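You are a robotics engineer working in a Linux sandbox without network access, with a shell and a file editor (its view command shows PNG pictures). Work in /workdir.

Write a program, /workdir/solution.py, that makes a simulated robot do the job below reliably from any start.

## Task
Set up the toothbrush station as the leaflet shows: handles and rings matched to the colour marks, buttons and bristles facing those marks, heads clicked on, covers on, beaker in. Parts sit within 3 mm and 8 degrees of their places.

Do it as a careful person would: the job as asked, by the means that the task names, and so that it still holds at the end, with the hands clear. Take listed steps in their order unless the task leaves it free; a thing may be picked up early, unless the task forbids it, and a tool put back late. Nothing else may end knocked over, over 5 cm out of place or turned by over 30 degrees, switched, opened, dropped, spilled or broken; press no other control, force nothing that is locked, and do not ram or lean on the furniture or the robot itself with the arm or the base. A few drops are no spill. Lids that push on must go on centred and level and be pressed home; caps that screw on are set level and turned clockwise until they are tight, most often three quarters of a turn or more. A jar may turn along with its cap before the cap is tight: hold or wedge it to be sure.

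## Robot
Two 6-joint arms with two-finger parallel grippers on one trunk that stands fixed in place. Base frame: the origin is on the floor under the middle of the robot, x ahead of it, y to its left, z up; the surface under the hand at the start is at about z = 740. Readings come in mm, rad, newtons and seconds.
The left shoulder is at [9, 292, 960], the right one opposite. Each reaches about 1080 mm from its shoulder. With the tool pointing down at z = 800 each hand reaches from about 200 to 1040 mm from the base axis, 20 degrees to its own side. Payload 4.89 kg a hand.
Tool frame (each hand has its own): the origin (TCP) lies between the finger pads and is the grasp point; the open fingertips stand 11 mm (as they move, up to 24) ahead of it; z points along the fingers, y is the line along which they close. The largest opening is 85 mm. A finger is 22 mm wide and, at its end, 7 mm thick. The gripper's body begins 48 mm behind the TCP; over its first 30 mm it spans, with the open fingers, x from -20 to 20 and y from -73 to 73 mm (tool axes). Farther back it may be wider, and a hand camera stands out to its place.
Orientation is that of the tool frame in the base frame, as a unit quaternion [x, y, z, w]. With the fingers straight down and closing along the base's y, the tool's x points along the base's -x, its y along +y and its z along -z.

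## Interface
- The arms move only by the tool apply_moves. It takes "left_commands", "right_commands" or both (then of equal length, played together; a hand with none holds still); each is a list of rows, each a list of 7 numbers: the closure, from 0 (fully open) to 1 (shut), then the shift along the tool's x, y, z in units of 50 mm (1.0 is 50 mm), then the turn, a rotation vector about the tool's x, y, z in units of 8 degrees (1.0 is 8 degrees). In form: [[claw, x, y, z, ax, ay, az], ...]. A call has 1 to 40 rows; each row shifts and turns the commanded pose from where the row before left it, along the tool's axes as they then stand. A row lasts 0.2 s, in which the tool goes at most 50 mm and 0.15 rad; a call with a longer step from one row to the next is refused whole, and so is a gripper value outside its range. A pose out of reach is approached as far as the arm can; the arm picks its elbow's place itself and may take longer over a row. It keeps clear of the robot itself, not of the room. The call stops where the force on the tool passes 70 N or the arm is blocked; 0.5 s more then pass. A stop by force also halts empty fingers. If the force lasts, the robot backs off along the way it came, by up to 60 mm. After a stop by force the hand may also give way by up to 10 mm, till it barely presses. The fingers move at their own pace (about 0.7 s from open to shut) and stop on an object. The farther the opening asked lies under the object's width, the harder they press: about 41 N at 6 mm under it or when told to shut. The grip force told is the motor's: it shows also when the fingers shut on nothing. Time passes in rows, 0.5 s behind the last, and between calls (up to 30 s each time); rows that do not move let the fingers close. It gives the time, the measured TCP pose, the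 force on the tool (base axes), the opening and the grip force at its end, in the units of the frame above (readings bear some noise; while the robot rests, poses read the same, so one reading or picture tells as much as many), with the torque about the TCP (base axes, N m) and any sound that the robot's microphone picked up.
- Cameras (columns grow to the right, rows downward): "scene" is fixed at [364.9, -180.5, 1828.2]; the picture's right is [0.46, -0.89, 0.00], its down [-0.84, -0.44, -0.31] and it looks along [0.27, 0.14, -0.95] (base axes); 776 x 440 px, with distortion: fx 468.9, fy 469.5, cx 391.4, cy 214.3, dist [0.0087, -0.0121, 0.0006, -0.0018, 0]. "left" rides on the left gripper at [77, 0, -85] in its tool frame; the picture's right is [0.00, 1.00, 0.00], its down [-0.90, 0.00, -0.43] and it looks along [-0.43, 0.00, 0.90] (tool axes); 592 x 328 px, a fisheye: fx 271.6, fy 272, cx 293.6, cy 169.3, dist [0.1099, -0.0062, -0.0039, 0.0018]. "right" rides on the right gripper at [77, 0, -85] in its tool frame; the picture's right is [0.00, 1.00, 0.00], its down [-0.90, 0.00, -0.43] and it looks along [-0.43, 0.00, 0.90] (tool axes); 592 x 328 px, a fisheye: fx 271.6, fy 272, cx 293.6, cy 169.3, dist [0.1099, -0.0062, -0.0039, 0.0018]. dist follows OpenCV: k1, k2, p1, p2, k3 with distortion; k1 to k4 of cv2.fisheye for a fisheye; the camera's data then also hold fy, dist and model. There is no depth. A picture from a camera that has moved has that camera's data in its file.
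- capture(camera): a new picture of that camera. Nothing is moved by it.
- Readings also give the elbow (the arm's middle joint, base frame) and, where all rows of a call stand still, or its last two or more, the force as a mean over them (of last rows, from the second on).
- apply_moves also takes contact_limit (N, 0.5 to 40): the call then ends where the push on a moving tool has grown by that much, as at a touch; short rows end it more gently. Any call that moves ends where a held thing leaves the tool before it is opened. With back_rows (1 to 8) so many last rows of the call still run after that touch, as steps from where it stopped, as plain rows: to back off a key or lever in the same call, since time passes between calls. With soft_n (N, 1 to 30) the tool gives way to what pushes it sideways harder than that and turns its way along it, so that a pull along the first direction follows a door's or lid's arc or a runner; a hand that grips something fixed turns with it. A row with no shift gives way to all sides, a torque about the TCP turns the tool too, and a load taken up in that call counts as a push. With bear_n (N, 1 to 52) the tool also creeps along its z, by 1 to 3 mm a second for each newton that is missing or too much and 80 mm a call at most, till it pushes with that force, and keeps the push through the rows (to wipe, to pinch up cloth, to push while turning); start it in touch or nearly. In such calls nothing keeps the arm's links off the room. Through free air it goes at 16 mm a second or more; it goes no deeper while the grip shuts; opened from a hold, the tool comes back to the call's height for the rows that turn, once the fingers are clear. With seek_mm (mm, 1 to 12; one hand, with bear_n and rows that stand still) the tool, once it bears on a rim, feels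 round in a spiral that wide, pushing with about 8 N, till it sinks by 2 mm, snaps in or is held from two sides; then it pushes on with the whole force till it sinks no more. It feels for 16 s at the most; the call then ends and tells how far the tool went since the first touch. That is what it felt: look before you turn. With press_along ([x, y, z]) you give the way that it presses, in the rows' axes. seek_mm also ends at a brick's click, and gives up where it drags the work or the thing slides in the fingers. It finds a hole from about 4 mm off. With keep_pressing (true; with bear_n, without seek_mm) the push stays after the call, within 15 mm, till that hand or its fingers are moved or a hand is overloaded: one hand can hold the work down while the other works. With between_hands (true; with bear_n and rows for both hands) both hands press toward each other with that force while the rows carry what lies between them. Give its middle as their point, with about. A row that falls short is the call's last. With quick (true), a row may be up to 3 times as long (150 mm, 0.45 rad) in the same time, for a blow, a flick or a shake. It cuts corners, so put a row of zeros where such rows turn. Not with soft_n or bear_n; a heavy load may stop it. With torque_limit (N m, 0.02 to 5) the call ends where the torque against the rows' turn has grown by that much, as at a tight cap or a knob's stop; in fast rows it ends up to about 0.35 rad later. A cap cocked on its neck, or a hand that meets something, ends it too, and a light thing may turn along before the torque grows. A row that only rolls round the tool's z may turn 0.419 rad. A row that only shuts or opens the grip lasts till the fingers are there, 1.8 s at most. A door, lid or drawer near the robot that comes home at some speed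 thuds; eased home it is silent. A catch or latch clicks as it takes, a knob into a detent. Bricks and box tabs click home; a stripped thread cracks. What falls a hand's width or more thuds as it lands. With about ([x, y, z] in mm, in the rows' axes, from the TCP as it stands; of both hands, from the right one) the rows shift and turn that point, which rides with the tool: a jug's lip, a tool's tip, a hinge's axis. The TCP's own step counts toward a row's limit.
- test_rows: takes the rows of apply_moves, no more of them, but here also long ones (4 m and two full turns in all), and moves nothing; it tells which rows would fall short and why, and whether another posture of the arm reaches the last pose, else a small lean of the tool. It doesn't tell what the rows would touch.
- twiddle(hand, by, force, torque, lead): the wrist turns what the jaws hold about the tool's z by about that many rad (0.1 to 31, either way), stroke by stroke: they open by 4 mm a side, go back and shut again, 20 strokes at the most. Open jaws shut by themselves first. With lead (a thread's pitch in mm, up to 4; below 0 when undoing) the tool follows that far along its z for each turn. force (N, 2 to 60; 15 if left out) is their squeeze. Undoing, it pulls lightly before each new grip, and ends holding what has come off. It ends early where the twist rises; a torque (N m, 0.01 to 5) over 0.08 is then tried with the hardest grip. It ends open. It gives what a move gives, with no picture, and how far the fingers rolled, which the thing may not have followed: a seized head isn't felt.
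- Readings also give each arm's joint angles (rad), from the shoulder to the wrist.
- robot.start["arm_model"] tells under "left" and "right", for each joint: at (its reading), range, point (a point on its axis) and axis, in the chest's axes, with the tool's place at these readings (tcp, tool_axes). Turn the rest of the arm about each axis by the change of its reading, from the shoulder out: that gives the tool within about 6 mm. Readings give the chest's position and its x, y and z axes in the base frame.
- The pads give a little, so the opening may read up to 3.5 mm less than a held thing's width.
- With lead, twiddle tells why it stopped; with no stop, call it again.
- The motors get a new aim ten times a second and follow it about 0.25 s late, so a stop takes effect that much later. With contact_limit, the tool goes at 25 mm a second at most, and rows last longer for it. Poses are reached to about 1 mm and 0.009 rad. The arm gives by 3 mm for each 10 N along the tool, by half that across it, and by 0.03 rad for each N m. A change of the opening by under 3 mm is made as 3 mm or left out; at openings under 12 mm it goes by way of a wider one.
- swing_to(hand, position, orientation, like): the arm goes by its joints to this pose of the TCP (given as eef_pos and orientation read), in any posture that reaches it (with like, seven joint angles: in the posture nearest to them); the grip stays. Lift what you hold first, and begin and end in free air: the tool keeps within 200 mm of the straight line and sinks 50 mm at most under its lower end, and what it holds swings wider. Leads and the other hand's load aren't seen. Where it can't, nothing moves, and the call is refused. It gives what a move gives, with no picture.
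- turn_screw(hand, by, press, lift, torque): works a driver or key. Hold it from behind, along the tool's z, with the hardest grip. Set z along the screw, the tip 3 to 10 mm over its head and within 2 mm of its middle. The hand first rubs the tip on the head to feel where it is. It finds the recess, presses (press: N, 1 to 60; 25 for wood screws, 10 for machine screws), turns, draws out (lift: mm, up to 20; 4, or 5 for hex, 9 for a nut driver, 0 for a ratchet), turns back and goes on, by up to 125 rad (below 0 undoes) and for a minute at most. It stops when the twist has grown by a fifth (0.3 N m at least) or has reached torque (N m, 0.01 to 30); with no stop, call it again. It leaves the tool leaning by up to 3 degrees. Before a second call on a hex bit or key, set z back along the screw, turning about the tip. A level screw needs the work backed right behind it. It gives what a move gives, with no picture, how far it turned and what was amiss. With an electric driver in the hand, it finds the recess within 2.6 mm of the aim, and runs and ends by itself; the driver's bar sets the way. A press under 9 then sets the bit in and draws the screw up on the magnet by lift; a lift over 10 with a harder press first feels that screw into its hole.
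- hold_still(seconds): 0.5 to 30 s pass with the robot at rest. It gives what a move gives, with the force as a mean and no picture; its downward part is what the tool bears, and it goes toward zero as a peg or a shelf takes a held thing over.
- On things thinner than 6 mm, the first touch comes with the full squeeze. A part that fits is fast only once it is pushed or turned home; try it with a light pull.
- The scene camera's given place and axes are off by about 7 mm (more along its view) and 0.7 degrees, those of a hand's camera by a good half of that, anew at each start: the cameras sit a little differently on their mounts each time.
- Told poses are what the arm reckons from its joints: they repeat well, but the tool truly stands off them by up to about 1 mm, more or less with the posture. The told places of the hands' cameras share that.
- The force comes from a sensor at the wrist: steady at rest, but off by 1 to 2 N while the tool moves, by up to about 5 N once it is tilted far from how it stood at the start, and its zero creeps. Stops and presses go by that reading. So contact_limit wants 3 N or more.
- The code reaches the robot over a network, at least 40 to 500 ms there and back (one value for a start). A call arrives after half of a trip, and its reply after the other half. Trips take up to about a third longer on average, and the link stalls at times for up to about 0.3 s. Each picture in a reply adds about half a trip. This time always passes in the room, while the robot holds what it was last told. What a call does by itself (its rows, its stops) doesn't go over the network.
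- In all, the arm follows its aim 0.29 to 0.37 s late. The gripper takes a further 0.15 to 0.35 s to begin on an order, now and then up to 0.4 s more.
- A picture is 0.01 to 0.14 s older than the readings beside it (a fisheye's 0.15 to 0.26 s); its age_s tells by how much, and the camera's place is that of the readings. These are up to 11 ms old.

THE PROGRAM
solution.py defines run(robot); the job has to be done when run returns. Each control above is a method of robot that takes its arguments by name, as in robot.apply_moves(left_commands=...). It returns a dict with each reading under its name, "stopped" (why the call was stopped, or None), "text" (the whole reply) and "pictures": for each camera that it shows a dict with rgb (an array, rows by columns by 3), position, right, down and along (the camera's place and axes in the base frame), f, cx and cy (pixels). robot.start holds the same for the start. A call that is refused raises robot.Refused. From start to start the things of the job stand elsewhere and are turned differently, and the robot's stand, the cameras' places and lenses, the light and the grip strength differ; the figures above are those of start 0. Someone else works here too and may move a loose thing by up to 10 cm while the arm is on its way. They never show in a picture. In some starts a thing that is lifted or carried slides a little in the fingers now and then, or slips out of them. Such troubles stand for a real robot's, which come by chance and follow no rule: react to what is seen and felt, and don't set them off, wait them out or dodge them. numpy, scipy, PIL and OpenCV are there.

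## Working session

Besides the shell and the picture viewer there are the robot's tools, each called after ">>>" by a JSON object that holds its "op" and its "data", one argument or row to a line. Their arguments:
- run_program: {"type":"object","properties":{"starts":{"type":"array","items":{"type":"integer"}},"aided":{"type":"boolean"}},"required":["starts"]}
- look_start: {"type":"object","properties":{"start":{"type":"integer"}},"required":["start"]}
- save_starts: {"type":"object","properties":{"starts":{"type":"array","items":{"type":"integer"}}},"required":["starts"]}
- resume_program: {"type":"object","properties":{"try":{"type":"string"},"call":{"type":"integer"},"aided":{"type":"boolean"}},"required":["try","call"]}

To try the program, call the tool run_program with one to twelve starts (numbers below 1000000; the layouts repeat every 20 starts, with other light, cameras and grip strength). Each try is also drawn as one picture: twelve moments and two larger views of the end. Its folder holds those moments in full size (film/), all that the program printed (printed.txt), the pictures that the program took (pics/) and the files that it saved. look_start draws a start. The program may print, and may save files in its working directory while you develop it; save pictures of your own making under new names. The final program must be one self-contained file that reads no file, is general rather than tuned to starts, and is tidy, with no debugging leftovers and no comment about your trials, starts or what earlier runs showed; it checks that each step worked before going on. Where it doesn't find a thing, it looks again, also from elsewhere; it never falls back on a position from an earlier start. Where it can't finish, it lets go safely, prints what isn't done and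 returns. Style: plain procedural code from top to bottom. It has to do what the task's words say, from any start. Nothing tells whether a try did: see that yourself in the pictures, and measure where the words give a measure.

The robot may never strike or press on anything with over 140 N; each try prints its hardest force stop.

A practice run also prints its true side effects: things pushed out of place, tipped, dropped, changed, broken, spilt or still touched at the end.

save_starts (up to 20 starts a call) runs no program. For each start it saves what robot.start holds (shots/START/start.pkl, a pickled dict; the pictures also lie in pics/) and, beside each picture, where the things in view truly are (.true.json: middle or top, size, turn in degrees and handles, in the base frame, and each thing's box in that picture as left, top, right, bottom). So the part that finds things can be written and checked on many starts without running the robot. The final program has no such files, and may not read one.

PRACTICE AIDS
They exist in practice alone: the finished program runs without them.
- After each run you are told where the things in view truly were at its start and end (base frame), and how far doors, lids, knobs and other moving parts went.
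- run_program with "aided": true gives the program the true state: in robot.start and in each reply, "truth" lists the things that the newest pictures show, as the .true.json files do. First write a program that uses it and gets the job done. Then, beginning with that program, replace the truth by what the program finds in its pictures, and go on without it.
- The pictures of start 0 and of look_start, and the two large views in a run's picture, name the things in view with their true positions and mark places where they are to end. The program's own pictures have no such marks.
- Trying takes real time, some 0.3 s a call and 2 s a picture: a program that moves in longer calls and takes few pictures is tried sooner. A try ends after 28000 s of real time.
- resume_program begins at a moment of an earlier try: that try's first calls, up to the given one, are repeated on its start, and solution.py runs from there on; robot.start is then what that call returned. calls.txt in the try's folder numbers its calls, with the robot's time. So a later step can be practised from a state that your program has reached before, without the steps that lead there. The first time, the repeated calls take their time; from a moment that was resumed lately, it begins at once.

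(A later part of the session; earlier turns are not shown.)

```bash
cd /workdir && sed -n 420,960p solution.py
```

```text
        corners = cv2.convexHull(flat, returnPoints=False).ravel()
        corners = np.append(corners, corners[0])
        hulls.append((paint, points[corners], flat[corners]))
    outlines = []
    for index, (paint, points, flat) in enumerate(hulls):
        arc = np.r_[0, np.cumsum(np.linalg.norm(np.diff(flat, axis=0), axis=1))]
        stations = np.arange(1.0, arc[-1], max(2.0, arc[-1] / 160))
        here, ahead = (np.stack([np.interp(at, arc, column) for column in points.T], 1)
                       for at in (stations, stations + 0.1))
        seen = (placed(pose, here) - view["place"]) @ view["axes"]
        keep = np.ones(len(here), bool)
        for other, (other_paint, _, corners) in enumerate(hulls):
            if other > index or (other < index and other_paint == paint):
                sides = unit(np.diff(corners, axis=0))[:, ::-1] * [1, -1]
                outside = (seen[:, :2] / seen[:, 2:] * view["focal"]) @ sides.T - np.sum(sides * corners[:-1], axis=1)
                keep &= outside.max(axis=1) > 1
        pixels = project(view, placed(pose, here[keep]))
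        normals = unit(project(view, placed(pose, ahead[keep])) - pixels)[:, ::-1] * [1, -1]
        if len(pixels):
            outlines.append((paint, here[keep], pixels, normals))
    return outlines


def edge_profiles(view, paint, pixels, normals, reach):
    """Along each normal: the steps taken, the picture's slope, and how much each step looks like the paint's edge."""
    steps = np.arange(-np.ceil(reach) - 4, np.ceil(reach) + 4.1, 0.5)
    line = pixels[:, None] + steps[:, None] * normals[:, None]
    rgb = sample(view["rgb"], line)
    slope = np.sqrt((rgb[:, 5:-3] - rgb[:, 3:-5]) ** 2 @ [0.4, 0.45, 0.15])
    strength = slope / (slope + 4 + 0.03 * rgb[:, 4:-4].max(axis=2))
    if paint not in UNPAINTED:
        match = np.array([sample(paint_map(view, name), line) for name in paint.split(" or ")])
        drop = (match[..., :-8] - match[..., 8:]).max(axis=0)
        strength *= np.clip(drop * (14 if paint in ("white", "dark") else 2), 0, 1)
    free = sample(view["free"], line[:, 4:-4]) > 0.99
    return steps[4:-4], slope, strength * free, free[:, len(free.T) // 2]


def find_edges(view, solid, pose, reach):
    """Points of the solid's outline, the edges found within reach (mm) of them, their normals and their weights."""
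    found = [(np.zeros((0, 3)), np.zeros((0, 2)), np.zeros((0, 2)), np.zeros(0))]
    for paint, points, pixels, normals in silhouette(view, solid, pose):
        span = max(1.5, reach * view["focal"][0] / np.linalg.norm(placed(pose, points.mean(axis=0)) - view["place"]))
        steps, slope, strength, free = edge_profiles(view, paint, pixels, normals, span)
        is_peak = (slope >= np.roll(slope, 1, axis=1)) & (slope >= np.roll(slope, -1, axis=1))
        is_peak &= abs(steps) <= span + 1
        merit = strength * is_peak * np.exp(-0.5 * (steps / span) ** 2)
        rows, best = np.arange(len(points)), merit.argmax(axis=1)
        share = np.clip(slope - 0.55 * slope[rows, best, None], 0, None) * (abs(steps - steps[best, None]) <= 1.5)
        offset = share @ steps / (share.sum(axis=1) + 1e-9)
        weight = (strength * is_peak)[rows, best] * (merit[rows, best] > 0.1)
        found.append((points[free], (pixels + offset[:, None] * normals)[free], normals[free], weight[free]))
    return [np.concatenate(column) for column in zip(*found)]


def misses(view, pose, edges):
    points, pixels, normals, _ = edges
    return np.sum((project(view, placed(pose, points)) - pixels) * normals, axis=1)


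def without(view, solid, pose):
    """The view with the solid masked out."""
    free = view["free"].copy()
    for _, points in solid:
        cv2.fillConvexPoly(free, cv2.convexHull(project(view, placed(pose, points)).round().astype(np.int32)), 0)
    return dict(view, free=np.minimum(view["free"], cv2.erode(free, np.ones((5, 5), np.uint8))))


def agreement(views, solid, pose, reach=0.7):
    """The share of the solid's outline that lies on edges of the pictures."""
    shares = [np.zeros(10)]
    for view in views:
        edges = find_edges(view, solid, pose, reach)
        span = max(1.0, reach * view["focal"][0] / np.linalg.norm(pose[0] - view["place"]))
        shares.append(edges[3] * np.exp(-0.5 * (misses(view, pose, edges) / span) ** 2))
    return np.concatenate(shares).mean()


def settle(sightings_of, slack, reaches):
    """The values for which solids lie best on their edges; slack tells how large each is expected to be.

    sightings_of gives a list of (view, solid, pose) for the values. Edges are sought within each reach in turn.
    """
    slack = np.array(slack, float)
    loose = np.flatnonzero(slack)
    values = np.zeros(len(slack))

    def errors(tried):
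        return np.concatenate([misses(view, pose, found) for (view, _, pose), found in zip(sightings_of(tried), edges)])

    for reach in reaches:
        edges = [find_edges(*sighting, reach) for sighting in sightings_of(values)]
        weights = np.concatenate([found[3] for found in edges])
        error = errors(values)
        slopes = np.stack([(errors(values + 0.01 * np.eye(len(slack))[k]) - error) / 0.01 for k in loose], axis=1)
        step = np.zeros(len(loose))
        for width in (2.0, 1.0, 0.6, 0.5, 0.5):
            trust = weights / (1 + ((error + slopes @ step) / (width * max(1.0, reach))) ** 2)
            normal = slopes.T @ (slopes * trust[:, None]) + np.diag(slack[loose] ** -2)
            step = -np.linalg.solve(normal, slopes.T @ (trust * error) + values[loose] / slack[loose] ** 2)
        values[loose] += step
    return values


def fit(views, solid, pose, slack, reaches=(4, 2, 1, 0.7), frame=None):
    """The pose in which the solid lies on its edges in the views; slack is meant along and about the frame's axes."""
    def sightings_of(change):
        moved = nudged(pose, frame or pose, change)
        return [(view, solid, moved) for view in views]

    return nudged(pose, frame or pose, settle(sightings_of, slack, reaches))


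# ---------------------------------------------------------------- finding things

WORK_AREA = (270.0, 1030.0, -620.0, 680.0)


def area_around(place, radius):
    return place[0] - radius, place[0] + radius + 0.1, place[1] - radius, place[1] + radius + 0.1


def grid_over(area, cell):
    return np.stack(np.meshgrid(np.arange(*area[:2], cell), np.arange(*area[2:], cell), indexing="ij"), axis=-1)


def from_above(views, paint, grid, height):
    """How much the views together see the paint at this height over each cell."""
    points = np.dstack([grid, np.full(grid.shape[:2], TABLE + height)])
    seen, total = 0.0, 1e-6
    for view in views:
        pixels = project(view, points)
        weight = sample(view["free"], pixels) * (300 / np.linalg.norm(points - view["place"], axis=-1)) ** 2
        seen, total = seen + weight * sample(paint_map(view, paint), pixels), total + weight
    return np.float32(seen / total)


def contrast(image, inside, outside):
    return cv2.filter2D(image, -1, inside / inside.sum() - outside / outside.sum(), borderType=cv2.BORDER_REPLICATE)


def peaks_of(score, most, size=11):
    """The cells at which the score peaks, the highest first."""
    cells = np.argwhere((score == ndimage.maximum_filter(score, size)) & (score > max(0.04, 0.2 * score.max())))
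    return sorted(map(tuple, cells), key=lambda cell: -score[cell])[:most]


def best_placings(grid, radius, yaws, score_of, most):
    """The poses in which a pattern scores best. score_of gets the x and y of cells in the pattern's frame."""
    cell = grid[1, 0, 0] - grid[0, 0, 0]
    patch = grid_over(area_around((0, 0), radius // cell * cell), cell)
    scores = np.array([score_of(*np.moveaxis(patch @ turn([0, 0, yaw])[:2, :2], -1, 0)) for yaw in yaws])
    peaks = peaks_of(scores.max(axis=0), most, len(patch) // 2)
    return [upright(grid[peak], yaws[scores.argmax(axis=0)[peak]]) for peak in peaks]


def best_fixture(views, solid, starts, least):
    """Of the fits from these starts, the one that agrees best with the views; None if it agrees too little."""
    poses = [fit(views, solid, start, (5, 5, 0, 0, 0, 3), (8, 5, 3, 1.5)) for start in starts]
    shares = [agreement(views, solid, pose, 3) - 0.05 * rank for rank, pose in enumerate(poses)]
    return poses[np.argmax(shares)] if max(shares, default=0) > least else None


def slab(x, y, length, width):
    """The cells on a slab, and those around it."""
    gap = np.maximum(abs(x) - length / 2, abs(y) - width / 2)
    return gap < -2, (gap > 3) & (gap < 12)


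def find_base(views, area=WORK_AREA):
    """The base's pose; None if it is not seen."""
    grid = grid_over(area, 4.0)
    white, coloured = (from_above(views, paint, grid, BASE_TOP) for paint in ("white", "coloured"))

    def score_of(x, y):
        top, around = slab(x, y, 300, 90)
        off_socket = np.min([abs(x - socket) for socket in SOCKETS], axis=0)
        top &= (off_socket > 20) | (y > 18)
        return contrast(coloured, (off_socket < 15) & (abs(y + 31) < 7), top) + contrast(white, top, around)

    return best_fixture(views, base_solid([]), best_placings(grid, 172, range(0, 360, 3), score_of, 4), 0.18)


def read_marks(views, base):
    """The colours of the base's marks, in the order of the sockets."""
    spots = placed(base, [[(x + dx, -31, 0) for dx in range(-12, 13, 3)] for x in SOCKETS])[..., :2]
    shares = np.array([from_above(views, colour, spots, BASE_TOP).mean(axis=1) for colour in COLOURS])
    return [COLOURS[k] for k in linear_sum_assignment(-shares.T)[1]]


def find_rack(views, area=WORK_AREA):
    """The pose of the grey plate that holds the heads; None if it is not seen."""
    grid = grid_over(area, 3.0)
    white, wood, table = (from_above(views, paint, grid, RACK_TOP) for paint in ("white", "wood", "table"))
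    grey = np.minimum(white, 0.75) - 0.4 * wood - 0.2 * table

    def score_of(x, y):
        top, around = slab(x, y, 210, 54)
        sides = [around & (y > 27), around & (y < -27), around & (abs(x) > 105)]
        return np.min([contrast(grey, top, side) for side in sides], axis=0)

    return best_fixture(views, RACK, best_placings(grid, 126, range(0, 180, 3), score_of, 4), 0.35)


# For each kind: the heights at which it is looked for, the radii (from, to) that show its paint there,
# and the radii that do not.
SIGNS = {"handle": ((10, 60, 110), (0, 12), (22, 28)), "ring": ((6,), (7, 11), (15, 20)),
         "head": ((25, 40, 55, 66), (0, 3.5), (9, 13)), "cover": ((84,), (0, 11), (16, 20)),
         "beaker": ((10, 45, 78), (0, 25), (40, 46))}


def nearest_views(views, place, most=5):
    """The nearest of the views that show the place."""
    showing = [view for view in views if sample(view["free"], project(view, place[None]))[0] > 0.5]
    return sorted(showing, key=lambda view: np.linalg.norm(view["place"] - place))[:most]


def find_standing(views, kind, colour, area, ground=0.0):
    """The poses of what may be parts of this kind that stand in the area, so high over the table."""
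    heights, inner, outer = SIGNS[kind]
    solid = solid_of(kind, colour)
    paint = solid[1 if kind == "cover" else 0][0]
    grid = grid_over(area, 2.0)
    radii = np.linalg.norm(grid_over(area_around((0, 0), outer[1] // 2 * 2), 2.0), axis=-1)
    inside, outside = ((low <= radii) & (radii <= high) for low, high in (inner, outer))
    layers = [from_above(views, paint, grid, ground + height) for height in heights]
    score = np.mean([contrast(layer, inside, outside) for layer in layers], axis=0)
    found = []
    for peak in peaks_of(score, 5 if colour else 12):
        start = upright(grid[peak], 0, TABLE + ground)
        near = nearest_views(views, middle_of(solid, start))
        if near:
            found.append(fit(near, solid, start, (8, 8, 0, 0, 0, 0), (8, 4, 2, 1)))
    return found


# For each kind as it lies: the length and width of what shows its paint, and the rolls that look different.
SIGNS_LYING = {"handle": (118, 28, (0, 90)), "ring": (10, 22, (0,)), "head": (70, 11, range(0, 360, 60)),
               "cover": (85, 26, (0,)), "beaker": (82, 54, (0,))}


def fit_lying(views, solid, pose, reaches):
    """The pose in which a lying solid, which may lean on something, lies on its edges in the views."""
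    middle = middle_of(solid, pose)
    return fit(views, solid, pose, (5, 5, 3, 8, 3, 6), reaches, upright(middle, heading_of(pose), middle[2]))


def cap_seen(views, pose):
    """How white the views show the whole width of a lying cover's cap."""
    across = placed(pose, UP * 82) + np.outer(range(-9, 10, 3), unit(np.cross(UP, pose[1][:, 2])))
    return np.mean([sample(paint_map(view, "white"), project(view, across)).min() for view in views])


def best_lying(views, kind, solid, frame):
    """Of the fits that start with the solid lying along the frame's x, either way round, the one that agrees best."""
    length, _, rolls = SIGNS_LYING[kind]
    off_middle = upright(((length_of(solid) - length) / 2, 0), 0, 0)
    ends = [joined(frame, joined(upright((0, 0), yaw, 0), off_middle)) for yaw in (0, 180)]
    poses = [fit_lying(views, solid, laid(end, solid, roll), (9, 6, 3, 1.5)) for end in ends for roll in rolls]
    shares = [agreement(views, solid, pose, 1.0) + (cap_seen(views, pose) if kind == "cover" else 0) for pose in poses]
    return fit_lying(views, solid, poses[np.argmax(shares)], (2, 1))


def find_lying(views, kind, colour, area, ground=0.0):
    """The poses of what may be parts of this kind that lie in the area, so high over the table."""
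    length, width, _ = SIGNS_LYING[kind]
    solid = solid_of(kind, colour)
    grid = grid_over(area, 2.0)
    paint = solid[1 if kind == "cover" else 0][0]
    seen = from_above(views, paint, grid, ground + width / 2)
    if paint == "white":
        seen *= abs(bulk_over(grid) - ground) < 15

    def score_of(x, y):
        top, around = slab(x, y, length, width)
        sides = [contrast(seen, top, around & (y * side > width / 2)) for side in (1, -1)]
        return np.min(sides, axis=0) + contrast(seen, top, around)

    found = []
    for place, axes in best_placings(grid, length / 2 + 20, range(0, 180, 10), score_of, 5 if colour else 14):
        place = place + UP * (ground + width / 2)
        near = nearest_views(views, place, 4)
        if near:
            found.append(best_lying(near, kind, solid, (place, axes)))
    return found


def best_yaw(views, solid, pose, yaws):
    """Of the fits that start with the solid turned by these yaws, the one that agrees best."""
    starts = [fit(views, solid, (pose[0], pose[1] @ turn([0, 0, yaw])), (2, 2, 0, 0, 0, 10), (2, 1)) for yaw in yaws]
    best = max(starts, key=lambda start: agreement(views, solid, start, 0.5))
    return fit(views, solid, best, (2, 2, 0, 0, 0, 15), (1.2, 1, 0.7))


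def button_seen(views, colour, pose):
    """Over 0 if the views show a handle's white button and bar on its front, or its back blank; under 0 if reversed."""
    total = 0.0
    for view, side in itertools.product(views, (1, -1)):
        facing = -side * unit(view["place"] - placed(pose, [0, 0, 70])) @ pose[1][:, 1]
        spots = [[(x, -14 * side, z) for x in (-9.5, 0, 9.5)] for z in (30, 46, 56, 71, 86, 102)]
        pixels = project(view, placed(pose, spots))
        if facing > 0.15 and sample(view["free"], pixels).min() > 0.5:
            white = np.log(sample(paint_map(view, "white"), pixels) + 0.03)
            bar = min(white[1:3, 1]) - max(white[0, 1], white[3, 1], white[1:3, ::2].min())
            button = white[4, 1] - max(white[3, 1], white[5, 1], white[4, ::2].min())
            blank = max(bar, button) < 0.08 and sample(paint_map(view, colour), pixels[[1, 2, 4], 1]).min() > 0.6
            total += side * (-0.3 if blank else np.clip([bar, button], 0, 0.3).sum())
    return total


def along_bristles(views, pose):
    """The pose of a head, turned to the direction of its bristles in those views that show them from the side."""
    grid = grid_over((-9.0, 9.1, -8.4, -1.9), 0.2)
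    points = placed(pose, np.dstack([grid, np.full(grid.shape[:2], 64.2)]))
    slopes = np.zeros(1)
    for view in views:
        if abs(unit(view["place"] - points[45, 16]) @ pose[1][:, 1]) < 0.45:
            pixels = project(view, points)
            grey = sample(view["rgb"], pixels) @ [0.3, 0.55, 0.15]
            across, along = (ndimage.gaussian_filter(grey, 1.5, order=order) for order in ((1, 0), (0, 1)))
            slope = (across + 1j * along) * (ndimage.minimum_filter(sample(view["free"], pixels), 9) > 0.99)
            slopes = np.append(slopes, slope[5:-5, 5:-5])
    angles, yaw = wrap(2 * np.angle(slopes, deg=True)) / 2, 0.0
    for _ in range(8):
        weights = abs(slopes) ** 2 * np.exp(-0.5 * ((angles - yaw) / 15) ** 2)
        yaw = weights @ angles / (weights.sum() + 1e-9)
    return pose[0], pose[1] @ turn([0, 0, yaw])


def with_yaw(views, kind, colour, pose):
    """The pose of a part, with its yaw measured if it is a standing handle or head."""
    if is_lying(pose):
        return pose
    if kind == "head":
        return best_yaw(views, HEAD, pose, range(0, 360, 24))
    if kind == "handle":
        pose = best_yaw(views, in_any_light(handle_solid(colour)), pose, range(0, 180, 20))
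        return pose if button_seen(views, colour, pose) > 0 else (pose[0], pose[1] @ turn([0, 0, 180]))
    return pose


def refined(far_views, close_views, part, pose):
    """The pose of a part, which is roughly known, measured closely."""
    if is_lying(pose):
        return fit_lying(far_views + close_views, in_any_light(part["solid"]), pose, (2, 1, 0.7))
    if part["kind"] in ("handle", "head"):
        pose = fit(far_views + close_views, in_any_light(part["solid"]), pose, (2, 2, 0, 0, 0, 5), (2, 1, 0.7))
    pose = fit(close_views[-2:], in_any_light(part["solid"]), pose, (2, 2, 0, 0, 0, 0), (2, 1, 0.7))
    return along_bristles(close_views, pose) if part["kind"] == "head" else pose


# ---------------------------------------------------------------- obstacles

CELL = 4.0
LEVELS = np.arange(6.0, 270.0, 8.0)


def carve(views, area=WORK_AREA):
    """Notes the space through which the views see the bare table."""
    grid = grid_over(WORK_AREA, CELL)
    clear = state.setdefault("clear", np.zeros((*grid.shape[:2], len(LEVELS)), np.float32))
    chosen = np.all((grid >= area[::2]) & (grid <= area[1::2]), axis=-1)
    points = np.stack(np.broadcast_arrays(grid[chosen, :1], grid[chosen, 1:], TABLE + LEVELS), axis=-1)
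    for view in views:
        bare = cv2.erode(paint_map(view, "table") * view["free"], np.ones((2, 2), np.uint8))
        clear[chosen] += sample(bare, project(view, points))


def footprint(points, grid, margin=0.0):
    """The cells of the grid that lie under the points' hull, or within the margin of it."""
    corners = cv2.convexHull(np.float32(points[:, :2]))[:, 0]
    sides = unit(np.roll(corners, -1, axis=0) - corners)[:, ::-1] * [1, -1]
    near = np.all((grid > corners.min(axis=0) - margin) & (grid < corners.max(axis=0) + margin), axis=-1)
    near[near] = (grid[near] @ sides.T - np.sum(sides * corners, axis=1)).max(axis=1) < margin
    return near


def heights_over(grid, ignored=()):
    """How high the things on the table stand over each cell: the known ones, and all that was not seen through."""
    seen_through = state["clear"] > 1.5
    seen_through[..., -1] = True
    unknown = np.where(seen_through[..., 0], 0.0, LEVELS[seen_through.argmax(axis=-1)])
    for row in range(1, len(unknown)):  # The leaflet leans back from its foot.
        unknown[row] = np.minimum(unknown[row], np.maximum(unknown[row - 1], 30) + 3.5 * CELL)
    cells = np.moveaxis((grid - WORK_AREA[::2]) / CELL, -1, 0)
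    heights = ndimage.map_coordinates(ndimage.grey_opening(unknown, 3), cells, order=0, mode="nearest")
    things = [thing for thing in state["things"] if thing["pose"]]
    for thing in things:
        heights[footprint(placed(thing["pose"], points_of(thing["solid"])), grid, 14)] = 0
    for thing in things:
        if not any(thing is other for other in ignored):
            for _, points in thing["solid"]:
                points = placed(thing["pose"], points)
                under = footprint(points, grid, 0.5)
                heights[under] = np.maximum(heights[under], points[:, 2].max() - TABLE)
    return heights


def bulk_over(places):
    """How high the bulky things, such as the base and the leaflet, stand over these places."""
    heights = ndimage.grey_opening(heights_over(grid_over(WORK_AREA, CELL), loose_parts()), 11)
    cells = np.moveaxis((places[..., :2] - WORK_AREA[::2]) / CELL, -1, 0)
    return ndimage.map_coordinates(ndimage.grey_dilation(heights, 3), cells, order=0, mode="nearest")


def clearance_near(place, ignored):
    """A function that tells how far a hand in a tool pose near the place stays from all but the ignored things."""
    grid, wide_grid = grid_over(area_around(place, 180), 3.0), grid_over(area_around(place, 550), 5.0)
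    free = heights_over(grid, ignored)[..., None] <= np.arange(0.0, 290.0, 3.0)
    field = (ndimage.distance_transform_edt(free) - ndimage.distance_transform_edt(~free)) * 3.0
    tops = TABLE + ndimage.maximum_filter(heights_over(wide_grid, ignored), 23)

    def clearance(hand, tool, opening):
        cloud, arm = gripper_points(opening), arm_points(hand, *tool)
        points = placed(tool, cloud)
        cells = (points - at_height(grid[0, 0], TABLE)).T / 3.0
        from_things = ndimage.map_coordinates(field, cells, order=1, cval=50.0) - 1
        from_table = points[cloud[:, 2] < -10, 2] - TABLE
        under_arm = arm[:, 2] - 58 - ndimage.map_coordinates(tops, (arm[:, :2] - wide_grid[0, 0]).T / 5.0, order=0)
        return min(from_things.min(), from_table.min(), under_arm.min())

    return clearance


def gripper_points(opening):
    """Points on the outside of the fingers, the gripper's body, the camera and the wrist, in the tool frame."""
    clouds = [cone(*[(z, 42) for z in range(-78, -190, -16)], (-78, 30), (-200, 60), (-240, 75))[::2],
              box(range(45, 101, 11), range(-24, 25, 12), (-62, -85, -110))]
    for block in finger_blocks(opening):
        side = block[:len(block) // 2]
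        loop = np.linspace(side, np.roll(side, -1, axis=0), 7).reshape(-1, 3)
        clouds += [loop * [share, 1, 1] for share in (-1, -0.5, 0, 0.5, 1)]
    return np.vstack(clouds)


# ---------------------------------------------------------------- choosing grips

# For each kind: how high over its foot the TCP holds it, its width there, and by how much the fingers squeeze it.
GRIPS = {"handle": (119.0, 27.0, 9.0), "ring": (26.7, 22.0, 4.0), "head": (32.0, 13.0, 13.0),
         "cover": (75.0, 26.0, 4.0), "beaker": (75.0, 57.0, 4.0)}
# Handles and the eight-sided stems of the heads are held by their flats.
GRIP_YAWS = {"handle": range(0, 360, 90), "head": np.arange(22.5, 360, 45)}
# For each kind: how far from its foot it may be held as it lies. The first is the place by which it is stood up.
GRIPS_LYING = {"handle": (65, 45, 85), "ring": (4.5,), "head": (19, 10), "cover": (55, 35, 15, 70), "beaker": (60,)}
# The pitches of the fingers from which a quarter turn stands a lying part up.
LEANS = (-45, -55)
# For each kind: how high over its place its foot is clear of what takes it.
ENTRY = {"handle": 20.0, "ring": 31.0, "head": 22.0, "cover": 79.0, "beaker": 12.0}


def open_width(kind, width):
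    return width + (15 if kind == "head" else 11)


def tool_on(pose, kind, grip):
    """The pose of the tool that holds a part by this grip, whose yaw is meant against the part."""
    sine, cosine = np.sin(np.radians(grip["pitch"])), np.cos(np.radians(grip["pitch"]))
    if "along" not in grip:
        raised = 9 * abs(sine) if kind == "ring" else 0.0
        return joined(pose, (UP * (GRIPS[kind][0] + raised), pointing_down(grip["yaw"], grip["pitch"])))
    axes = pointing_down(heading_of(pose) + grip["yaw"], grip["pitch"])
    spot, tip = placed(pose, UP * grip["along"]), finger_reach(grip["width"])
    lowest = max(spot[2] - min(14, grip["width"] / 2 - 2), TABLE + 1.6)
    return at_height(spot - axes @ [22 * sine * cosine, 0, tip], lowest + tip * cosine + 11 * abs(sine)), axes


def merit_of(hand, tool, lift, room):
    """How good a tool pose is, by its clearance and by how easily the arm reaches it and rises from it."""
    if not in_reach(hand, *tool) or not in_reach(hand, tool[0] + UP * lift, tool[1]):
        return -np.inf
    _, stretch, roll = posture(hand, at_height(tool[0], TRAVEL_HEIGHT), tool[1])
    return (min(room, 6) * 3 + min(room, 15) * 0.3 - max(0, stretch - 780) * 0.04 - max(0, abs(roll) - 140) * 0.05
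            - max(0, -SIDE[hand] * tool[0][1]) * 0.004)


def doubt_about(part, hand, yaw):
    """How much speaks against a hand and a grip's yaw, because they have just failed on this part."""
    return sum(2 + 4 * (abs(wrap(yaw - plan["yaw"])) < 40) for plan in part["failures"][-2:] if plan["hand"] == hand)


def plan_move(part, goal, at_goal, hands=tuple(SIDE)):
    """The best way to bring a standing part to the goal pose: a dict with the hand, the grip and the goal, or None."""
    kind = part["kind"]
    room_here = clearance_near(part["pose"][0], [part] if part["slot"] is None else at_goal)
    room_there = clearance_near(goal[0], [part] + at_goal)
    yaws = GRIP_YAWS.get(kind, range(0, 360, 15))
    best = None
    for pitch in (0, 10, -10, 20, -20, 30, -30):
        ends = []
        for pose, room, lift in ((part["pose"], room_here, 45), (goal, room_there, ENTRY[kind] + 10)):
            merits = {}
            for yaw in yaws:
                width = GRIPS[kind][1] + (4 if kind == "handle" and yaw % 180 else 0)
                tool = tool_on(pose, kind, {"yaw": yaw, "pitch": pitch})
                for hand in hands:
                    clear = room(hand, tool, open_width(kind, width))
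                    merits[hand, yaw] = merit_of(hand, tool, lift, clear), clear, width
            ends.append(merits)
        for (hand, yaw), (merit, clear, width) in ends[0].items():
            merit -= doubt_about(part, hand, yaw)
            for last_yaw in [yaw] if kind in GRIP_YAWS else yaws:
                last_merit, last_clear, _ = ends[1][hand, last_yaw]
                total = (merit + last_merit - abs(pitch) * (0.3 if kind == "ring" else 0.15)
                         - abs(np.sin(np.radians(last_yaw))) * 1.5)
                if total > (best["merit"] if best else -np.inf):
                    best = {"merit": total, "hand": hand, "yaw": yaw, "last yaw": last_yaw, "pitch": pitch,
                            "width": width, "clearance": min(clear, last_clear)}
    return best


def plan_lift(part, hands=tuple(SIDE)):
    """The best grip on a lying part: a leaning one that can stand it up, or else one from above that can move it."""
    kind, pose = part["kind"], part["pose"]
    room = clearance_near(middle_of(part["solid"], pose), [part])
    width = GRIPS[kind][1] + (4 if kind == "handle" and abs(pose[1][2, 1]) > 0.7 else 0)
    slope = np.degrees(np.arcsin(pose[1][2, 2]))
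    grips = [(0, lean + slope, GRIPS_LYING[kind][0], 8) for lean in LEANS]
    grips += itertools.product((0, 180), (0, 20, -20), GRIPS_LYING[kind], [0])
    plans = []
    for hand, (yaw, pitch, along, bonus) in itertools.product(hands, grips):
        plan = {"hand": hand, "yaw": yaw, "pitch": pitch, "along": along, "width": width}
        tool = tool_on(pose, kind, plan)
        clear = room(hand, tool, open_width(kind, width))
        merit = merit_of(hand, tool, 45, clear) + bonus - 0.03 * (abs(pitch) + abs(along - GRIPS_LYING[kind][0]))
        plans.append(dict(plan, merit=merit - doubt_about(part, hand, yaw), clearance=clear))
    best = max(plans, key=lambda plan: plan["merit"])
    return best if best["merit"] > -np.inf else None


def free_spot(near):
    """A place on the table with room around it."""
    grid = grid_over((440.0, 760.0, -420.0, 480.0), CELL)
    room = ndimage.distance_transform_edt(heights_over(grid) < 3) * CELL
    merit = np.minimum(room, 120) - 0.1 * np.linalg.norm(grid - near[:2], axis=-1)
    return at_height(grid.reshape(-1, 2)[merit.argmax()], TABLE)


def plan_rest(part, plan, held):
    """Where to put a held part down: standing, or if the grip does not allow that, lying ready for a leaning grip."""
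    hand, kind, solid = plan["hand"], part["kind"], part["solid"]
    pitch = -np.degrees(np.arctan2(held[1][0, 2], -held[1][2, 2]))
```

```bash
cd /workdir && free -m; nproc; cat /sys/fs/cgroup/memory.max /sys/fs/cgroup/memory.peak /sys/fs/cgroup/memory.events 2>&1 | head -20; cat /sys/fs/cgroup/memory/memory.limit_in_bytes /sys/fs/cgroup/memory/memory.max_usage_in_bytes /sys/fs/cgroup/memory/memory.oom_control 2>/dev/null; dmesg 2>&1 | tail -5; ps aux --sort=-rss | head -8 | cut -c1-200
```

```text
               total        used        free      shared  buff/cache   available
Mem:            3984         378        3575          13         282        3606
Swap:              0           0           0
2
cat: /sys/fs/cgroup/memory.max: No such file or directory
cat: /sys/fs/cgroup/memory.peak: No such file or directory
cat: /sys/fs/cgroup/memory.events: No such file or directory
9223372036854771712
4009914368
oom_kill_disable 0
under_oom 0
oom_kill 0
bash: line 383: dmesg: command not found
USER       PID %CPU %MEM    VSZ   RSS TTY      STAT START   TIME COMMAND
root         1  0.7  0.3  66204 13780 ?        S<Ll Jan01   5:46 /process_api --firecracker-init --addr 0.0.0.0:2024 --max-ws-buffer-size 32768 --block-local-connections --log-vsock-port 5002 --contro
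agent    31055  0.0  0.1   7112  4208 ?        R    06:15   0:00 ps aux --sort=-rss
agent      449  0.0  0.0   6160  3508 ?        Ss   Jan01   0:00 bash /dev/fd/3
agent    31057  0.0  0.0   7696  3380 ?        S    06:15   0:00 cut -c1-200
agent    31045  0.0  0.0   6160  3364 ?        S    06:15   0:00 bash /dev/fd/3
agent    31056  0.0  0.0   7696  3232 ?        S    06:15   0:00 head -8
```

```bash
cd /workdir && sed -n 960,1290p solution.py; cat dev/off.py
```

```text
    pitch = -np.degrees(np.arctan2(held[1][0, 2], -held[1][2, 2]))
    stands = abs(pitch) < 55
    rests = []
    for detour, near in ((0, tool_pose(hand)[0]), (3, np.array([560.0, 330.0 * SIDE[hand]]))):
        spot = free_spot(near)
        room = clearance_near(spot, [part])
        for yaw in range(0, 360, 15):
            axes = pointing_down(yaw, pitch if stands else pitch - 90 * np.sign(pitch)) @ held[1]
            pose = at_height(spot - middle_of(solid, (0, axes)), TABLE - (points_of(solid) @ axes[2]).min()), axes
            tools = [joined(pose, inverse(held))]
            if not stands:
                tools.append(tool_on(pose, kind, dict(plan, yaw=0, pitch=LEANS[1], along=GRIPS_LYING[kind][0])))
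            merits = [merit_of(hand, tool, 45, room(hand, tool, plan["width"] + 15)) for tool in tools]
            rests.append((sum(merits) - detour, pose))
    return max(rests, key=lambda rest: rest[0])[1]


# ---------------------------------------------------------------- getting about

def rise(robot, hand, height, **options):
    place, axes = tool_pose(hand)
    return move(robot, hand, (at_height(place, height), axes), **options)


def park(robot, hand):
    if hand not in state["parked"]:
        if tool_pose(hand)[0][2] < LOOK_HEIGHT - 5:
            rise(robot, hand, TRAVEL_HEIGHT, rest=0)
        move(robot, hand, (np.array([470.0, 530.0 * SIDE[hand], 1080.0]), pointing_down(0)), rest=0)
        state["parked"].add(hand)


def travel(robot, hand, place, axes, hanging=0.0):
    """Brings the tool to a pose from above, with the other arm out of the way. What it holds hangs that far down."""
    park(robot, "left" if hand == "right" else "right")
    state["parked"].discard(hand)
    here, turned = tool_pose(hand)
    height = TRAVEL_HEIGHT if hanging else LOOK_HEIGHT
    goals = [(at_height(here, height), turned)] if here[2] < height - 5 else []
    if hanging:
        way = np.linspace(here, place, 40)[:, None, :2] + rim(0, 35)[::4, :2]
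        if heights_over(way).max() > TRAVEL_HEIGHT - hanging - 12 - TABLE:
            nearer = min(here[0], place[0], 700.0)
            goals += [(np.array([nearer, here[1], height]), turned), (np.array([nearer, place[1], height]), axes)]
    if place[2] < height:
        goals.append((at_height(place, height), axes))
    return move(robot, hand, *goals, (place, axes), step=35.0 if hanging else 45.0)


def look_from(robot, hand, place, axes):
    travel(robot, hand, place, axes)
    if state["opening"][hand] < 85:
        set_fingers(robot, hand, 85.0)
    return look(robot, hand)


def look_around(robot, hand, target, turns, pitch=8, height=LOOK_HEIGHT):
    """Views of the target from several sides."""
    heading = posture(hand, target, FINGERS_DOWN)[0]
    now = lean_and_yaw(hand, *tool_pose(hand))[1] - heading
    return [look_from(robot, hand, *viewing_pose(hand, target, height, heading + yaw, pitch))
            for yaw in (turns if abs(now - turns[0]) <= abs(now - turns[-1]) else turns[::-1])]


# ---------------------------------------------------------------- keeping track of the things

WANTED = ([("handle", colour) for colour in COLOURS] + [("ring", colour) for colour in COLOURS]
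          + [("head", None)] * 4 + [("cover", None)] * 4 + [("beaker", None)])
SURE = {"handle": 0.28, "ring": 0.33, "head": 0.3, "cover": 0.35, "beaker": 0.3}
SURE_LYING = {"handle": 0.35, "ring": 0.45, "head": 0.5, "cover": 0.4, "beaker": 0.3}


def new_thing(kind, colour, solid, pose=None):
    """Notes a thing. Its pose is None while it is held or missing; its slot is None until it stands in the base."""
    state["things"].append({"kind": kind, "colour": colour, "solid": solid, "pose": pose, "slot": None,
                            "home": False, "done": False, "tries": 0, "failures": [],
                            "not at": None, "last view": None})
    return state["things"][-1]


def loose_parts():
    return [thing for thing in state["things"] if thing["kind"] in SURE and thing["slot"] is None]


def is_possible(part, pose):
    """Whether the part could rest in this pose: on something, and not inside another known thing."""
    middle, support = middle_of(part["solid"], pose), TABLE
    for other in state["things"]:
        if other is not part and other["pose"]:
            points = placed(other["pose"], points_of(other["solid"]))
            if footprint(points, middle[None, :2], 2)[0]:
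                support = max(support, points[:, 2].max())
    return placed(pose, points_of(part["solid"]))[:, 2].min() - 6 < support < min(middle[2], pose[0][2] + 3)


def is_seen(views, kind, solid, pose):
    return agreement(views, solid, pose, 1.2) > (SURE_LYING if is_lying(pose) else SURE)[kind]


def search(part, views, area, fallen=False):
    """Looks for a standing part in the area, or for one that may have fallen; notes its pose if it is found."""
    kind, colour, solid, rack = part["kind"], part["colour"], part["solid"], state["rack"]["pose"]
    poses = find_standing(views, kind, colour, area)
    if fallen:
        poses += [pose for ground in (RACK_TOP, BASE_TOP) for pose in find_standing(views, kind, colour, area, ground)]
        poses += [pose for ground in (0.0, BASE_TOP) for pose in find_lying(views, kind, colour, area, ground)]
        if poses and kind in ("head", "cover"):
            middles = np.array([middle_of(solid, pose) for pose in poses])
            poses = list(itertools.compress(poses, TABLE + bulk_over(middles) < middles[:, 2] + 2))
    pegs = [joined(rack, upright((x, 0), 0, RACK_TOP)) for x in PEGS] if kind == "head" and rack else []
    ranked, not_at, part["not at"] = [], part["not at"], None
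    for bonus, pose in [(0.25, pose) for pose in pegs] + [(0.0, pose) for pose in poses]:
        near = nearest_views(views, middle_of(solid, pose), 4)
        if near and is_possible(part, pose) and (not_at is None or np.linalg.norm(pose[0] - not_at) > 10):
            ranked.append((agreement(near, solid, pose, 1.2) + bonus, pose, near))
    for _, pose, near in sorted(ranked, key=lambda entry: -entry[0]):
        pose = with_yaw(near, kind, colour, pose)
        if is_seen(near, kind, solid, pose):
            part.update(pose=pose, slot=None, home=False)
            return True
    return False


def follow(part, views, fallen=False):
    """Checks that a loose part is where it was, or finds it nearby."""
    solid, pose = in_any_light(part["solid"]) if part["colour"] else part["solid"], part["pose"]
    near = nearest_views(views, middle_of(solid, pose))
    if len(near) < 2:
        return False
    if is_lying(pose):
        pose = fit_lying(near, solid, pose, (3, 1.5, 1))
    else:
        pose = fit(near, solid, pose, (3, 3, 0, 0, 0, 0), (3, 1.5, 1))
    if is_seen(near, part["kind"], solid, pose):
        part["pose"] = pose
        return True
    return search(part, views, area_around(pose[0], 130), fallen)


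def follow_fixture(fixture, views):
    """Checks that the base or the rack is where it was, or finds it nearby; what stands in it goes along."""
    old = fixture["pose"]
    pose = fit(views, fixture["solid"], old, (3, 3, 0, 0, 0, 1), (3, 1.5, 0.8))
    if agreement(views, fixture["solid"], pose, 1.2) < 0.3:
        finder = find_rack if fixture["kind"] == "rack" else find_base
        pose = finder(views, area_around(old[0], 280))
        if pose is None or agreement(views, fixture["solid"], pose, 1.5) < 0.3:
            return False
        if fixture["kind"] == "rack" and abs(wrap(yaw_of(pose[1]) - yaw_of(old[1]))) > 90:
            pose = pose[0], pose[1] @ turn([0, 0, 180])
    outline = placed(old, fixture["solid"][0][1])
    for thing in state["things"]:
        if thing["pose"] and thing is not fixture and footprint(outline, thing["pose"][0][None, :2])[0]:
            thing["pose"] = joined(pose, relative(old, thing["pose"]))
    fixture["pose"] = pose
    return True


def survey_views(robot, round_number):
    """Views of the whole table, from other sides in each round."""
    axes = pointing_down((0, 40, -40)[round_number % 3], -10)
    return [look_from(robot, hand, np.array([x, y * SIDE[hand] + 20, 1065.0]), axes) for hand in ("right", "left")
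            for x, y in ((480, 140), (480, 490), (650, 380), (650, 40), (800, 130), (800, 430))]


def fingertip_sighting(view):
    """The fingertips as a solid, with a view that is free only along their inner edges."""
    y, z = view["opening"] / 2, finger_reach(view["opening"]) - 1.4
    free = np.zeros_like(view["free"])
    for side in (-y, y):
        for ends in ([(7, side, z), (-8, side, z)], [(-11, side, z - 4), (-11, side, z - 24)]):
            a, b = project(view, placed(view["tool"], ends))
            across = unit(b - a)[::-1] * [12, -12]
            cv2.fillConvexPoly(free, np.int32([a + across, b + across, b - across, a - across]), 1)
    return dict(view, free=free), [("dark", box((-10.6, 11.4), (side, side * 1.15), (z - 30, z))) for side in (-y, y)]


def measure_mount(hand, views):
    """Measures how the hand's camera sits on its mount, from how its views show the base and the fingertips."""
    base, tips = state["base"], []

    def sightings_of(values):
        mount, pose = state["mount"][hand] + values[6:], nudged(base["pose"], base["pose"], values)
        return ([(shifted(view, mount), base["solid"], pose) for view in views]
                + [(shifted(view, mount), solid, view["tool"]) for view, solid in tips])

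    for reaches in ((12, 8, 5, 3, 2, 1), (2.5, 1.5, 1, 1)):
        values = settle(sightings_of, (5, 5, 1, 0, 0, 3, 5, 5, 5, 1, 1, 1), reaches)
        base["pose"] = nudged(base["pose"], base["pose"], values)
        state["mount"][hand] = state["mount"][hand] + values[6:]
        tips = [fingertip_sighting(mounted(view)) for view in views]
    base["pose"] = upright(base["pose"][0], yaw_of(base["pose"][1]))


def calibrate(robot, hand, views):
    """Looks at the base from all round to calibrate the hand's camera; returns the new views."""
    target = placed(state["base"]["pose"], UP * BASE_TOP)
    more = []
    for yaw, pitch in ((-140, -10), (-70, 15), (0, 28), (70, 15), (140, -10)):
        more += look_around(robot, hand, target, [yaw], pitch, 1020.0)
    measure_mount(hand, [view for view in views if view["hand"] == hand] + more)
    return more


def survey(robot):
    """Finds the base, calibrates both cameras on it, and finds all the parts and obstacles."""
    for round_number in range(3):
        views = survey_views(robot, round_number)
        pose = find_base(views)
        if pose:
            break
    else:
        return False
    state["marks"] = read_marks(views, pose)
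    state["base"] = new_thing("base", None, base_solid(state["marks"]), pose)
    for hand in ("left", "right"):
        views += calibrate(robot, hand, views)
    views = [mounted(view) for view in views]
    carve(views)
    state["rack"] = new_thing("rack", None, RACK, find_rack(views[:12]))
    for kind, colour in WANTED:
        search(new_thing(kind, colour, solid_of(kind, colour)), views[:12], WORK_AREA)
    return True


def look_again(robot, round_number):
    """Surveys the table anew, for the things that are not where they were."""
    views = survey_views(robot, round_number)
    follow_fixture(state["base"], views)
    if not (state["rack"]["pose"] and follow_fixture(state["rack"], views)):
        state["rack"]["pose"] = find_rack(views)
    carve(views)
    for part in loose_parts():
        if part["pose"] and not follow(part, views, fallen=True):
            part["pose"] = None
    for part in loose_parts():
        if not part["pose"]:
            search(part, views, WORK_AREA, fallen=True)


def check_up_on(robot, hand, part):
    """Looks at a loose part from several sides, and at all that stands around it. Returns the views that found it."""
    target = middle_of(part["solid"], part["pose"])
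    views = look_around(robot, hand, target, np.array([-55, 0, 55]) + (0, 28, -28)[part["tries"] % 3])
    carve(views, area_around(target, 180))
    if part["kind"] == "head" and state["rack"]["pose"]:
        follow_fixture(state["rack"], views)
    for other in loose_parts():
        if other is not part and other["pose"] and np.linalg.norm(other["pose"][0] - target) < 200:
            follow(other, views)
    in_doubt = part["slot"] is None and (part["tries"] > 0 or is_lying(part["pose"]))
    part["tries"] += 1
    found = in_doubt and search(part, views, area_around(target, 130), fallen=True)
    if not found and not follow(part, views, fallen=True):
        part.update({"pose": None, "slot": None, "home": False, "not at": part["pose"][0]})
        return []
    part["pose"] = with_yaw(views, part["kind"], part["colour"], part["pose"])
    if part["kind"] == "handle" and not is_lying(part["pose"]):
        target = middle_of(part["solid"], part["pose"])
        heading = posture(hand, target, FINGERS_DOWN)[0]
        faces = sorted((wrap(yaw_of(part["pose"][1]) + side - heading) for side in (90, -90)), key=abs, reverse=True)
        for yaw in (faces[0], faces[1], faces[0] - 35 * np.sign(faces[0]), faces[1] - 35 * np.sign(faces[1])):
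            if button_seen(views, part["colour"], part["pose"]) < 0.5:
                views += look_around(robot, hand, target, [np.clip(yaw, -150, 150)], 15)
                part["pose"] = with_yaw(views, "handle", part["colour"], part["pose"])
    return views


# ---------------------------------------------------------------- picking up and holding

def let_go(robot, part, plan):
    set_fingers(robot, plan["hand"], open_width(part["kind"], plan["width"]))
    state["holding"] = None


def over_top(part):
    """How far the tool has to rise from its grip until the fingertips are over the part's top."""
    if is_lying(part["pose"]):
        return GRIPS[part["kind"]][1]
    return length_of(part["solid"]) - GRIPS[part["kind"]][0] + 24


def pick_up(robot, part, plan, views):
    """Goes down to a part, looking at it on the way, and grips it. Returns its pose in the tool frame."""
    hand, kind, solid = plan["hand"], part["kind"], in_any_light(part["solid"])
    close_views = []
    let_go(robot, part, plan)
    tight = plan["clearance"] < 2
    if tight:
        place, axes = tool_on(part["pose"], kind, plan)
        travel(robot, hand, at_height(place, LOOK_HEIGHT), axes)
    for lift in (over_top(part) + 55, over_top(part) + 10, 0):
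        place, axes = tool_on(part["pose"], kind, plan)
        if not close_views and not tight:
            stopped = travel(robot, hand, place + UP * lift, axes)
        else:
            above = at_height(place, tool_pose(hand)[0][2]), axes
            stopped = move(robot, hand, above, (place + UP * lift, axes), step=5.0, contact_limit=4)
        close_views.append(look(robot, hand))
        pose = refined(views, close_views, part, part["pose"])
        if stopped or agreement(close_views[-1:], solid, pose, 1.0) < 0.25:
            return None
        part["pose"] = pose
    place, axes = tool_on(part["pose"], kind, plan)
    shift, twist = relative(tool_pose(hand), (place, axes))
    if np.linalg.norm(shift[:2]) > 1.3 or np.linalg.norm(turn_of(twist)) > 2:
        move(robot, hand, (place, axes), step=2.0, contact_limit=4)
    width = set_fingers(robot, hand, plan["width"] - GRIPS[kind][2])
    if abs(width - plan["width"]) > (4.5 if "along" in plan else 2.2):
        let_go(robot, part, plan)
        return None
    view = look(robot, hand)
    place, axes = relative(view["tool"], part["pose"])
    pose = fit([view], solid, joined(view["tool"], (place * [1, 0, 1], axes)), (0.3, 0.3, 0, 0, 0, 0), (1.2, 0.7))
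    part.update({"pose": None, "slot": None, "last view": view})
    held = relative(view["tool"], pose)
    state.update(holding=(part, plan, held), snapped=False)
    return held


def is_holding(hand):
    return state["reading"][hand + "_gripper_width"] > state["opening"][hand] + 1.3


def bristles_stayed(view, earlier, held):
    """Whether two views show the bristles of a held head alike, which means that it has not moved in the hand."""
    pixels = project(view, placed(joined(view["tool"], held), box(range(-5, 6), np.arange(-8, 2.1, 0.5), (64, 68))))
    pixels = pixels[sample(view["free"], pixels) > 0.99]
    if len(pixels) <= 30:
        return False
    return np.corrcoef([sample(one["rgb"], pixels).mean(axis=1) for one in (view, earlier)])[0, 1] > 0.7
# offline helpers
import sys,glob,pickle,json,time
sys.path.insert(0,'/workdir/dev')
import build
exec(compile(build.source(),'/workdir/tmp/built.py','exec')); open('/workdir/tmp/built.py','w').write(build.source())
np.set_printoptions(precision=2,suppress=True,linewidth=200)
def reset():
    class R: start=pickle.load(open('/workdir/shots/0/start.pkl','rb'))
    start_up(R)
reset()
def survey_log(s): return pickle.load(open(sorted(glob.glob(f'/workdir/runs/0[01][089]_start{s}/log.pkl'))[0],'rb'))
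def view_of(l): return make_view(l['hand'],l['pic'],l['tool'],l['width'])
def truth_of(log):
    T={}
    for l in log:
        for t in l['truth'] or []: T[(t['name'],tuple(t['centre']))]=t
    return list(T.values())
def save(ims,cols,name='m',scale=1):
    ims=[cv2.resize(np.clip(i,0,255).astype(np.uint8),None,fx=scale,fy=scale,interpolation=cv2.INTER_AREA if scale<1 else cv2.INTER_CUBIC) for i in ims]
    ims=[np.dstack([i]*3) if i.ndim==2 else i for i in ims]
    h=max(i.shape[0] for i in ims); w=max(i.shape[1] for i in ims)
    ims=[np.pad(i,((0,h-i.shape[0]+2),(0,w-i.shape[1]+2),(0,0))) for i in ims]
    while len(ims)%cols: ims.append(np.zeros_like(ims[0]))
    cv2.imwrite(f'/workdir/tmp/{name}.png',np.vstack([np.hstack(ims[i:i+cols]) for i in range(0,len(ims),cols)])[...,::-1])
def draw(v,solid,pose,crop=None,sc=4,reach=.7,im=None):
    E=find_edges(v,solid,pose,reach); uv=project(v,placed(pose,E[0]))
    c=project(v,placed(pose,np.vstack([p for _,p in solid]))); c=((c.min(0)+c.max(0))/2).astype(int)
    x0,y0=(c-crop if crop else (0,0)); w,h=(2*crop,2*crop) if crop else (592,328)
    M=np.array([[sc,0,-x0*sc],[0,sc,-y0*sc]],float)
    im=cv2.warpAffine(np.clip(v['rgb'],0,255).astype(np.uint8),M,(int(w*sc),int(h*sc)),flags=cv2.INTER_CUBIC)
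    for p,q,wt in zip(uv,E[1],E[3]):
        cv2.circle(im,tuple(((p-[x0,y0])*sc).round().astype(int).tolist()),0,(255,0,0),-1)
        if wt>.2: cv2.circle(im,tuple(((q-[x0,y0])*sc).round().astype(int).tolist()),0,(255,255,0),-1)
    return im
def cal_views(s):
    reset(); state['mount']=dict(pickle.load(open('/workdir/dev/cal20.pkl','rb'))[s]); log=survey_log(s)
    return [view_of(l) for l in log],truth_of(log)
def kind_of(t):
    n=t['name']
    for k in ('handle','ring','head','cover','beaker'):
        if ' '+k in n: return k,(n.split()[0] if k in('handle','ring') else None)
    return 'base',None
def residuals(V,S,p,R=None,reach=1.0):
    R={} if R is None else R
    for v in V:
        E=find_edges(v,S,p,reach); e=-misses(v,p,E)*np.linalg.norm(placed(p,E[0])-v['place'],axis=1)/272
        zs=np.unique(np.vstack([q for _,q in S])[:,2].round(1)); zs=zs if len(zs)<12 else zs[(zs<50)]
        for q,ee,w in zip(E[0],e,E[3]):
            k=np.argmin(abs(zs-q[2])); key=(float(zs[k]),'rim') if abs(zs[k]-q[2])<.06 else (float(q[2]//15*15+7.5),'side')
            R.setdefault(key+(int(np.hypot(*q[:2])/4),) if key[1]=='rim' and len(S)>1 and S[0][0]!='any' and abs(q[2]-8.5)<1 else key,[]).append((ee,w))
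    return R
def show_res(R): print('   '+'; '.join(f'{k} n{len(a)} w{a[:,1].mean():.2f} {np.median(a[a[:,1]>.3,0]):+.2f}' for k in sorted(R) for a in [np.array(R[k])] if (a[:,1]>.3).sum()>8).replace("'",""))
def V(l):
    pic=dict(l['pic']); pic['rgb']=cv2.imdecode(pic['rgb'],1) if pic['rgb'].ndim<3 else pic['rgb']
    return make_view(l['hand'],pic,l['tool'],l['width'])
def set_gains(L):
    for h in SIDE:
        state['gains'][h]=np.ones(3); balance_colours(V([l for l in L if l['hand']==h][0]))
def load_run(d):
    D=pickle.load(open(f'/workdir/runs/{d}/log.pkl','rb')); reset(); L=D['log']; state['mount']=D['mount']; load_run.calls=D.get('calls')
    if int(d[:3])<=18: state['mount']=pickle.load(open(f'/workdir/runs/{d}/mount.pkl','rb'))
    set_gains(L); return L
```

>>> {"op": "save_starts", "data": {
  "starts": [62,63]
}}

```text
shots/62: start.pkl, pics/000_scene.true.json, pics/000_right.true.json, pics/000_left.true.json
shots/63: start.pkl, pics/000_scene.true.json, pics/000_right.true.json, pics/000_left.true.json
```

```bash
cd /workdir && cp -r dev tmp/dev_before_memory && cp solution.py tmp/solution_031.py && export OMP_NUM_THREADS=1 OPENBLAS_NUM_THREADS=1 && (OUT=tmp/err62_old.pkl timeout 560 python3 tmp/replay.py 030_start62 > tmp/r62_old.txt 2>&1 &  OUT=tmp/err63_old.pkl timeout 560 python3 tmp/replay.py 030_start63 > tmp/r63_old.txt 2>&1; wait); tail -n 5 tmp/r62_old.txt tmp/r63_old.txt
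```

```text
==> tmp/r62_old.txt <==
base {'VmHWM': 187, 'RssAnon': 138, 'RssFile': 48}
deviates at 373 13.377966960640757
calls 373 of 742 cpu 96 peaks over base {'other': 335, 'find_base': 217, 'measure_mount': 282, 'carve': 499, 'find_rack': 355, 'find_standing': 335, 'clearance_near': 335} end {'VmHWM': 521, 'RssAnon': 464, 'RssFile': 56}

==> tmp/r63_old.txt <==
base {'VmHWM': 196, 'RssAnon': 148, 'RssFile': 47}
deviates at 420 12.110326172320784
calls 420 of 912 cpu 114 peaks over base {'other': 335, 'find_base': 218, 'measure_mount': 284, 'carve': 500, 'find_rack': 355, 'find_standing': 335, 'clearance_near': 355, 'find_lying': 323} end {'VmHWM': 518, 'RssAnon': 462, 'RssFile': 55}
```

```bash
cd /workdir && grep -n "paint_map\|last view" dev/p[0-9]_*.py dev/dbg1.py dev/t_*.py dev/off.py | cut -c1-190
```

```text
dev/p2_camera.py:79:def paint_map(view, paint):
dev/p3_shapes.py:165:        match = np.array([sample(paint_map(view, name), line) for name in paint.split(" or ")])
dev/p4_find.py:23:        seen, total = seen + weight * sample(paint_map(view, paint), pixels), total + weight
dev/p4_find.py:140:    return np.mean([sample(paint_map(view, "white"), project(view, across)).min() for view in views])
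dev/p4_find.py:192:            white = np.log(sample(paint_map(view, "white"), pixels) + 0.03)
dev/p4_find.py:195:            blank = max(bar, button) < 0.08 and sample(paint_map(view, colour), pixels[[1, 2, 4], 1]).min() > 0.6
dev/p5_plan.py:16:        bare = cv2.erode(paint_map(view, "table") * view["free"], np.ones((2, 2), np.uint8))
dev/p6_look.py:62:                            "not at": None, "last view": None})
dev/p7_work.py:49:    part.update({"pose": None, "slot": None, "last view": view})
dev/p7_work.py:74:    if part["kind"] == "head" and bristles_stayed(view, part["last view"], held):
dev/p7_work.py:76:    part["last view"] = view
```

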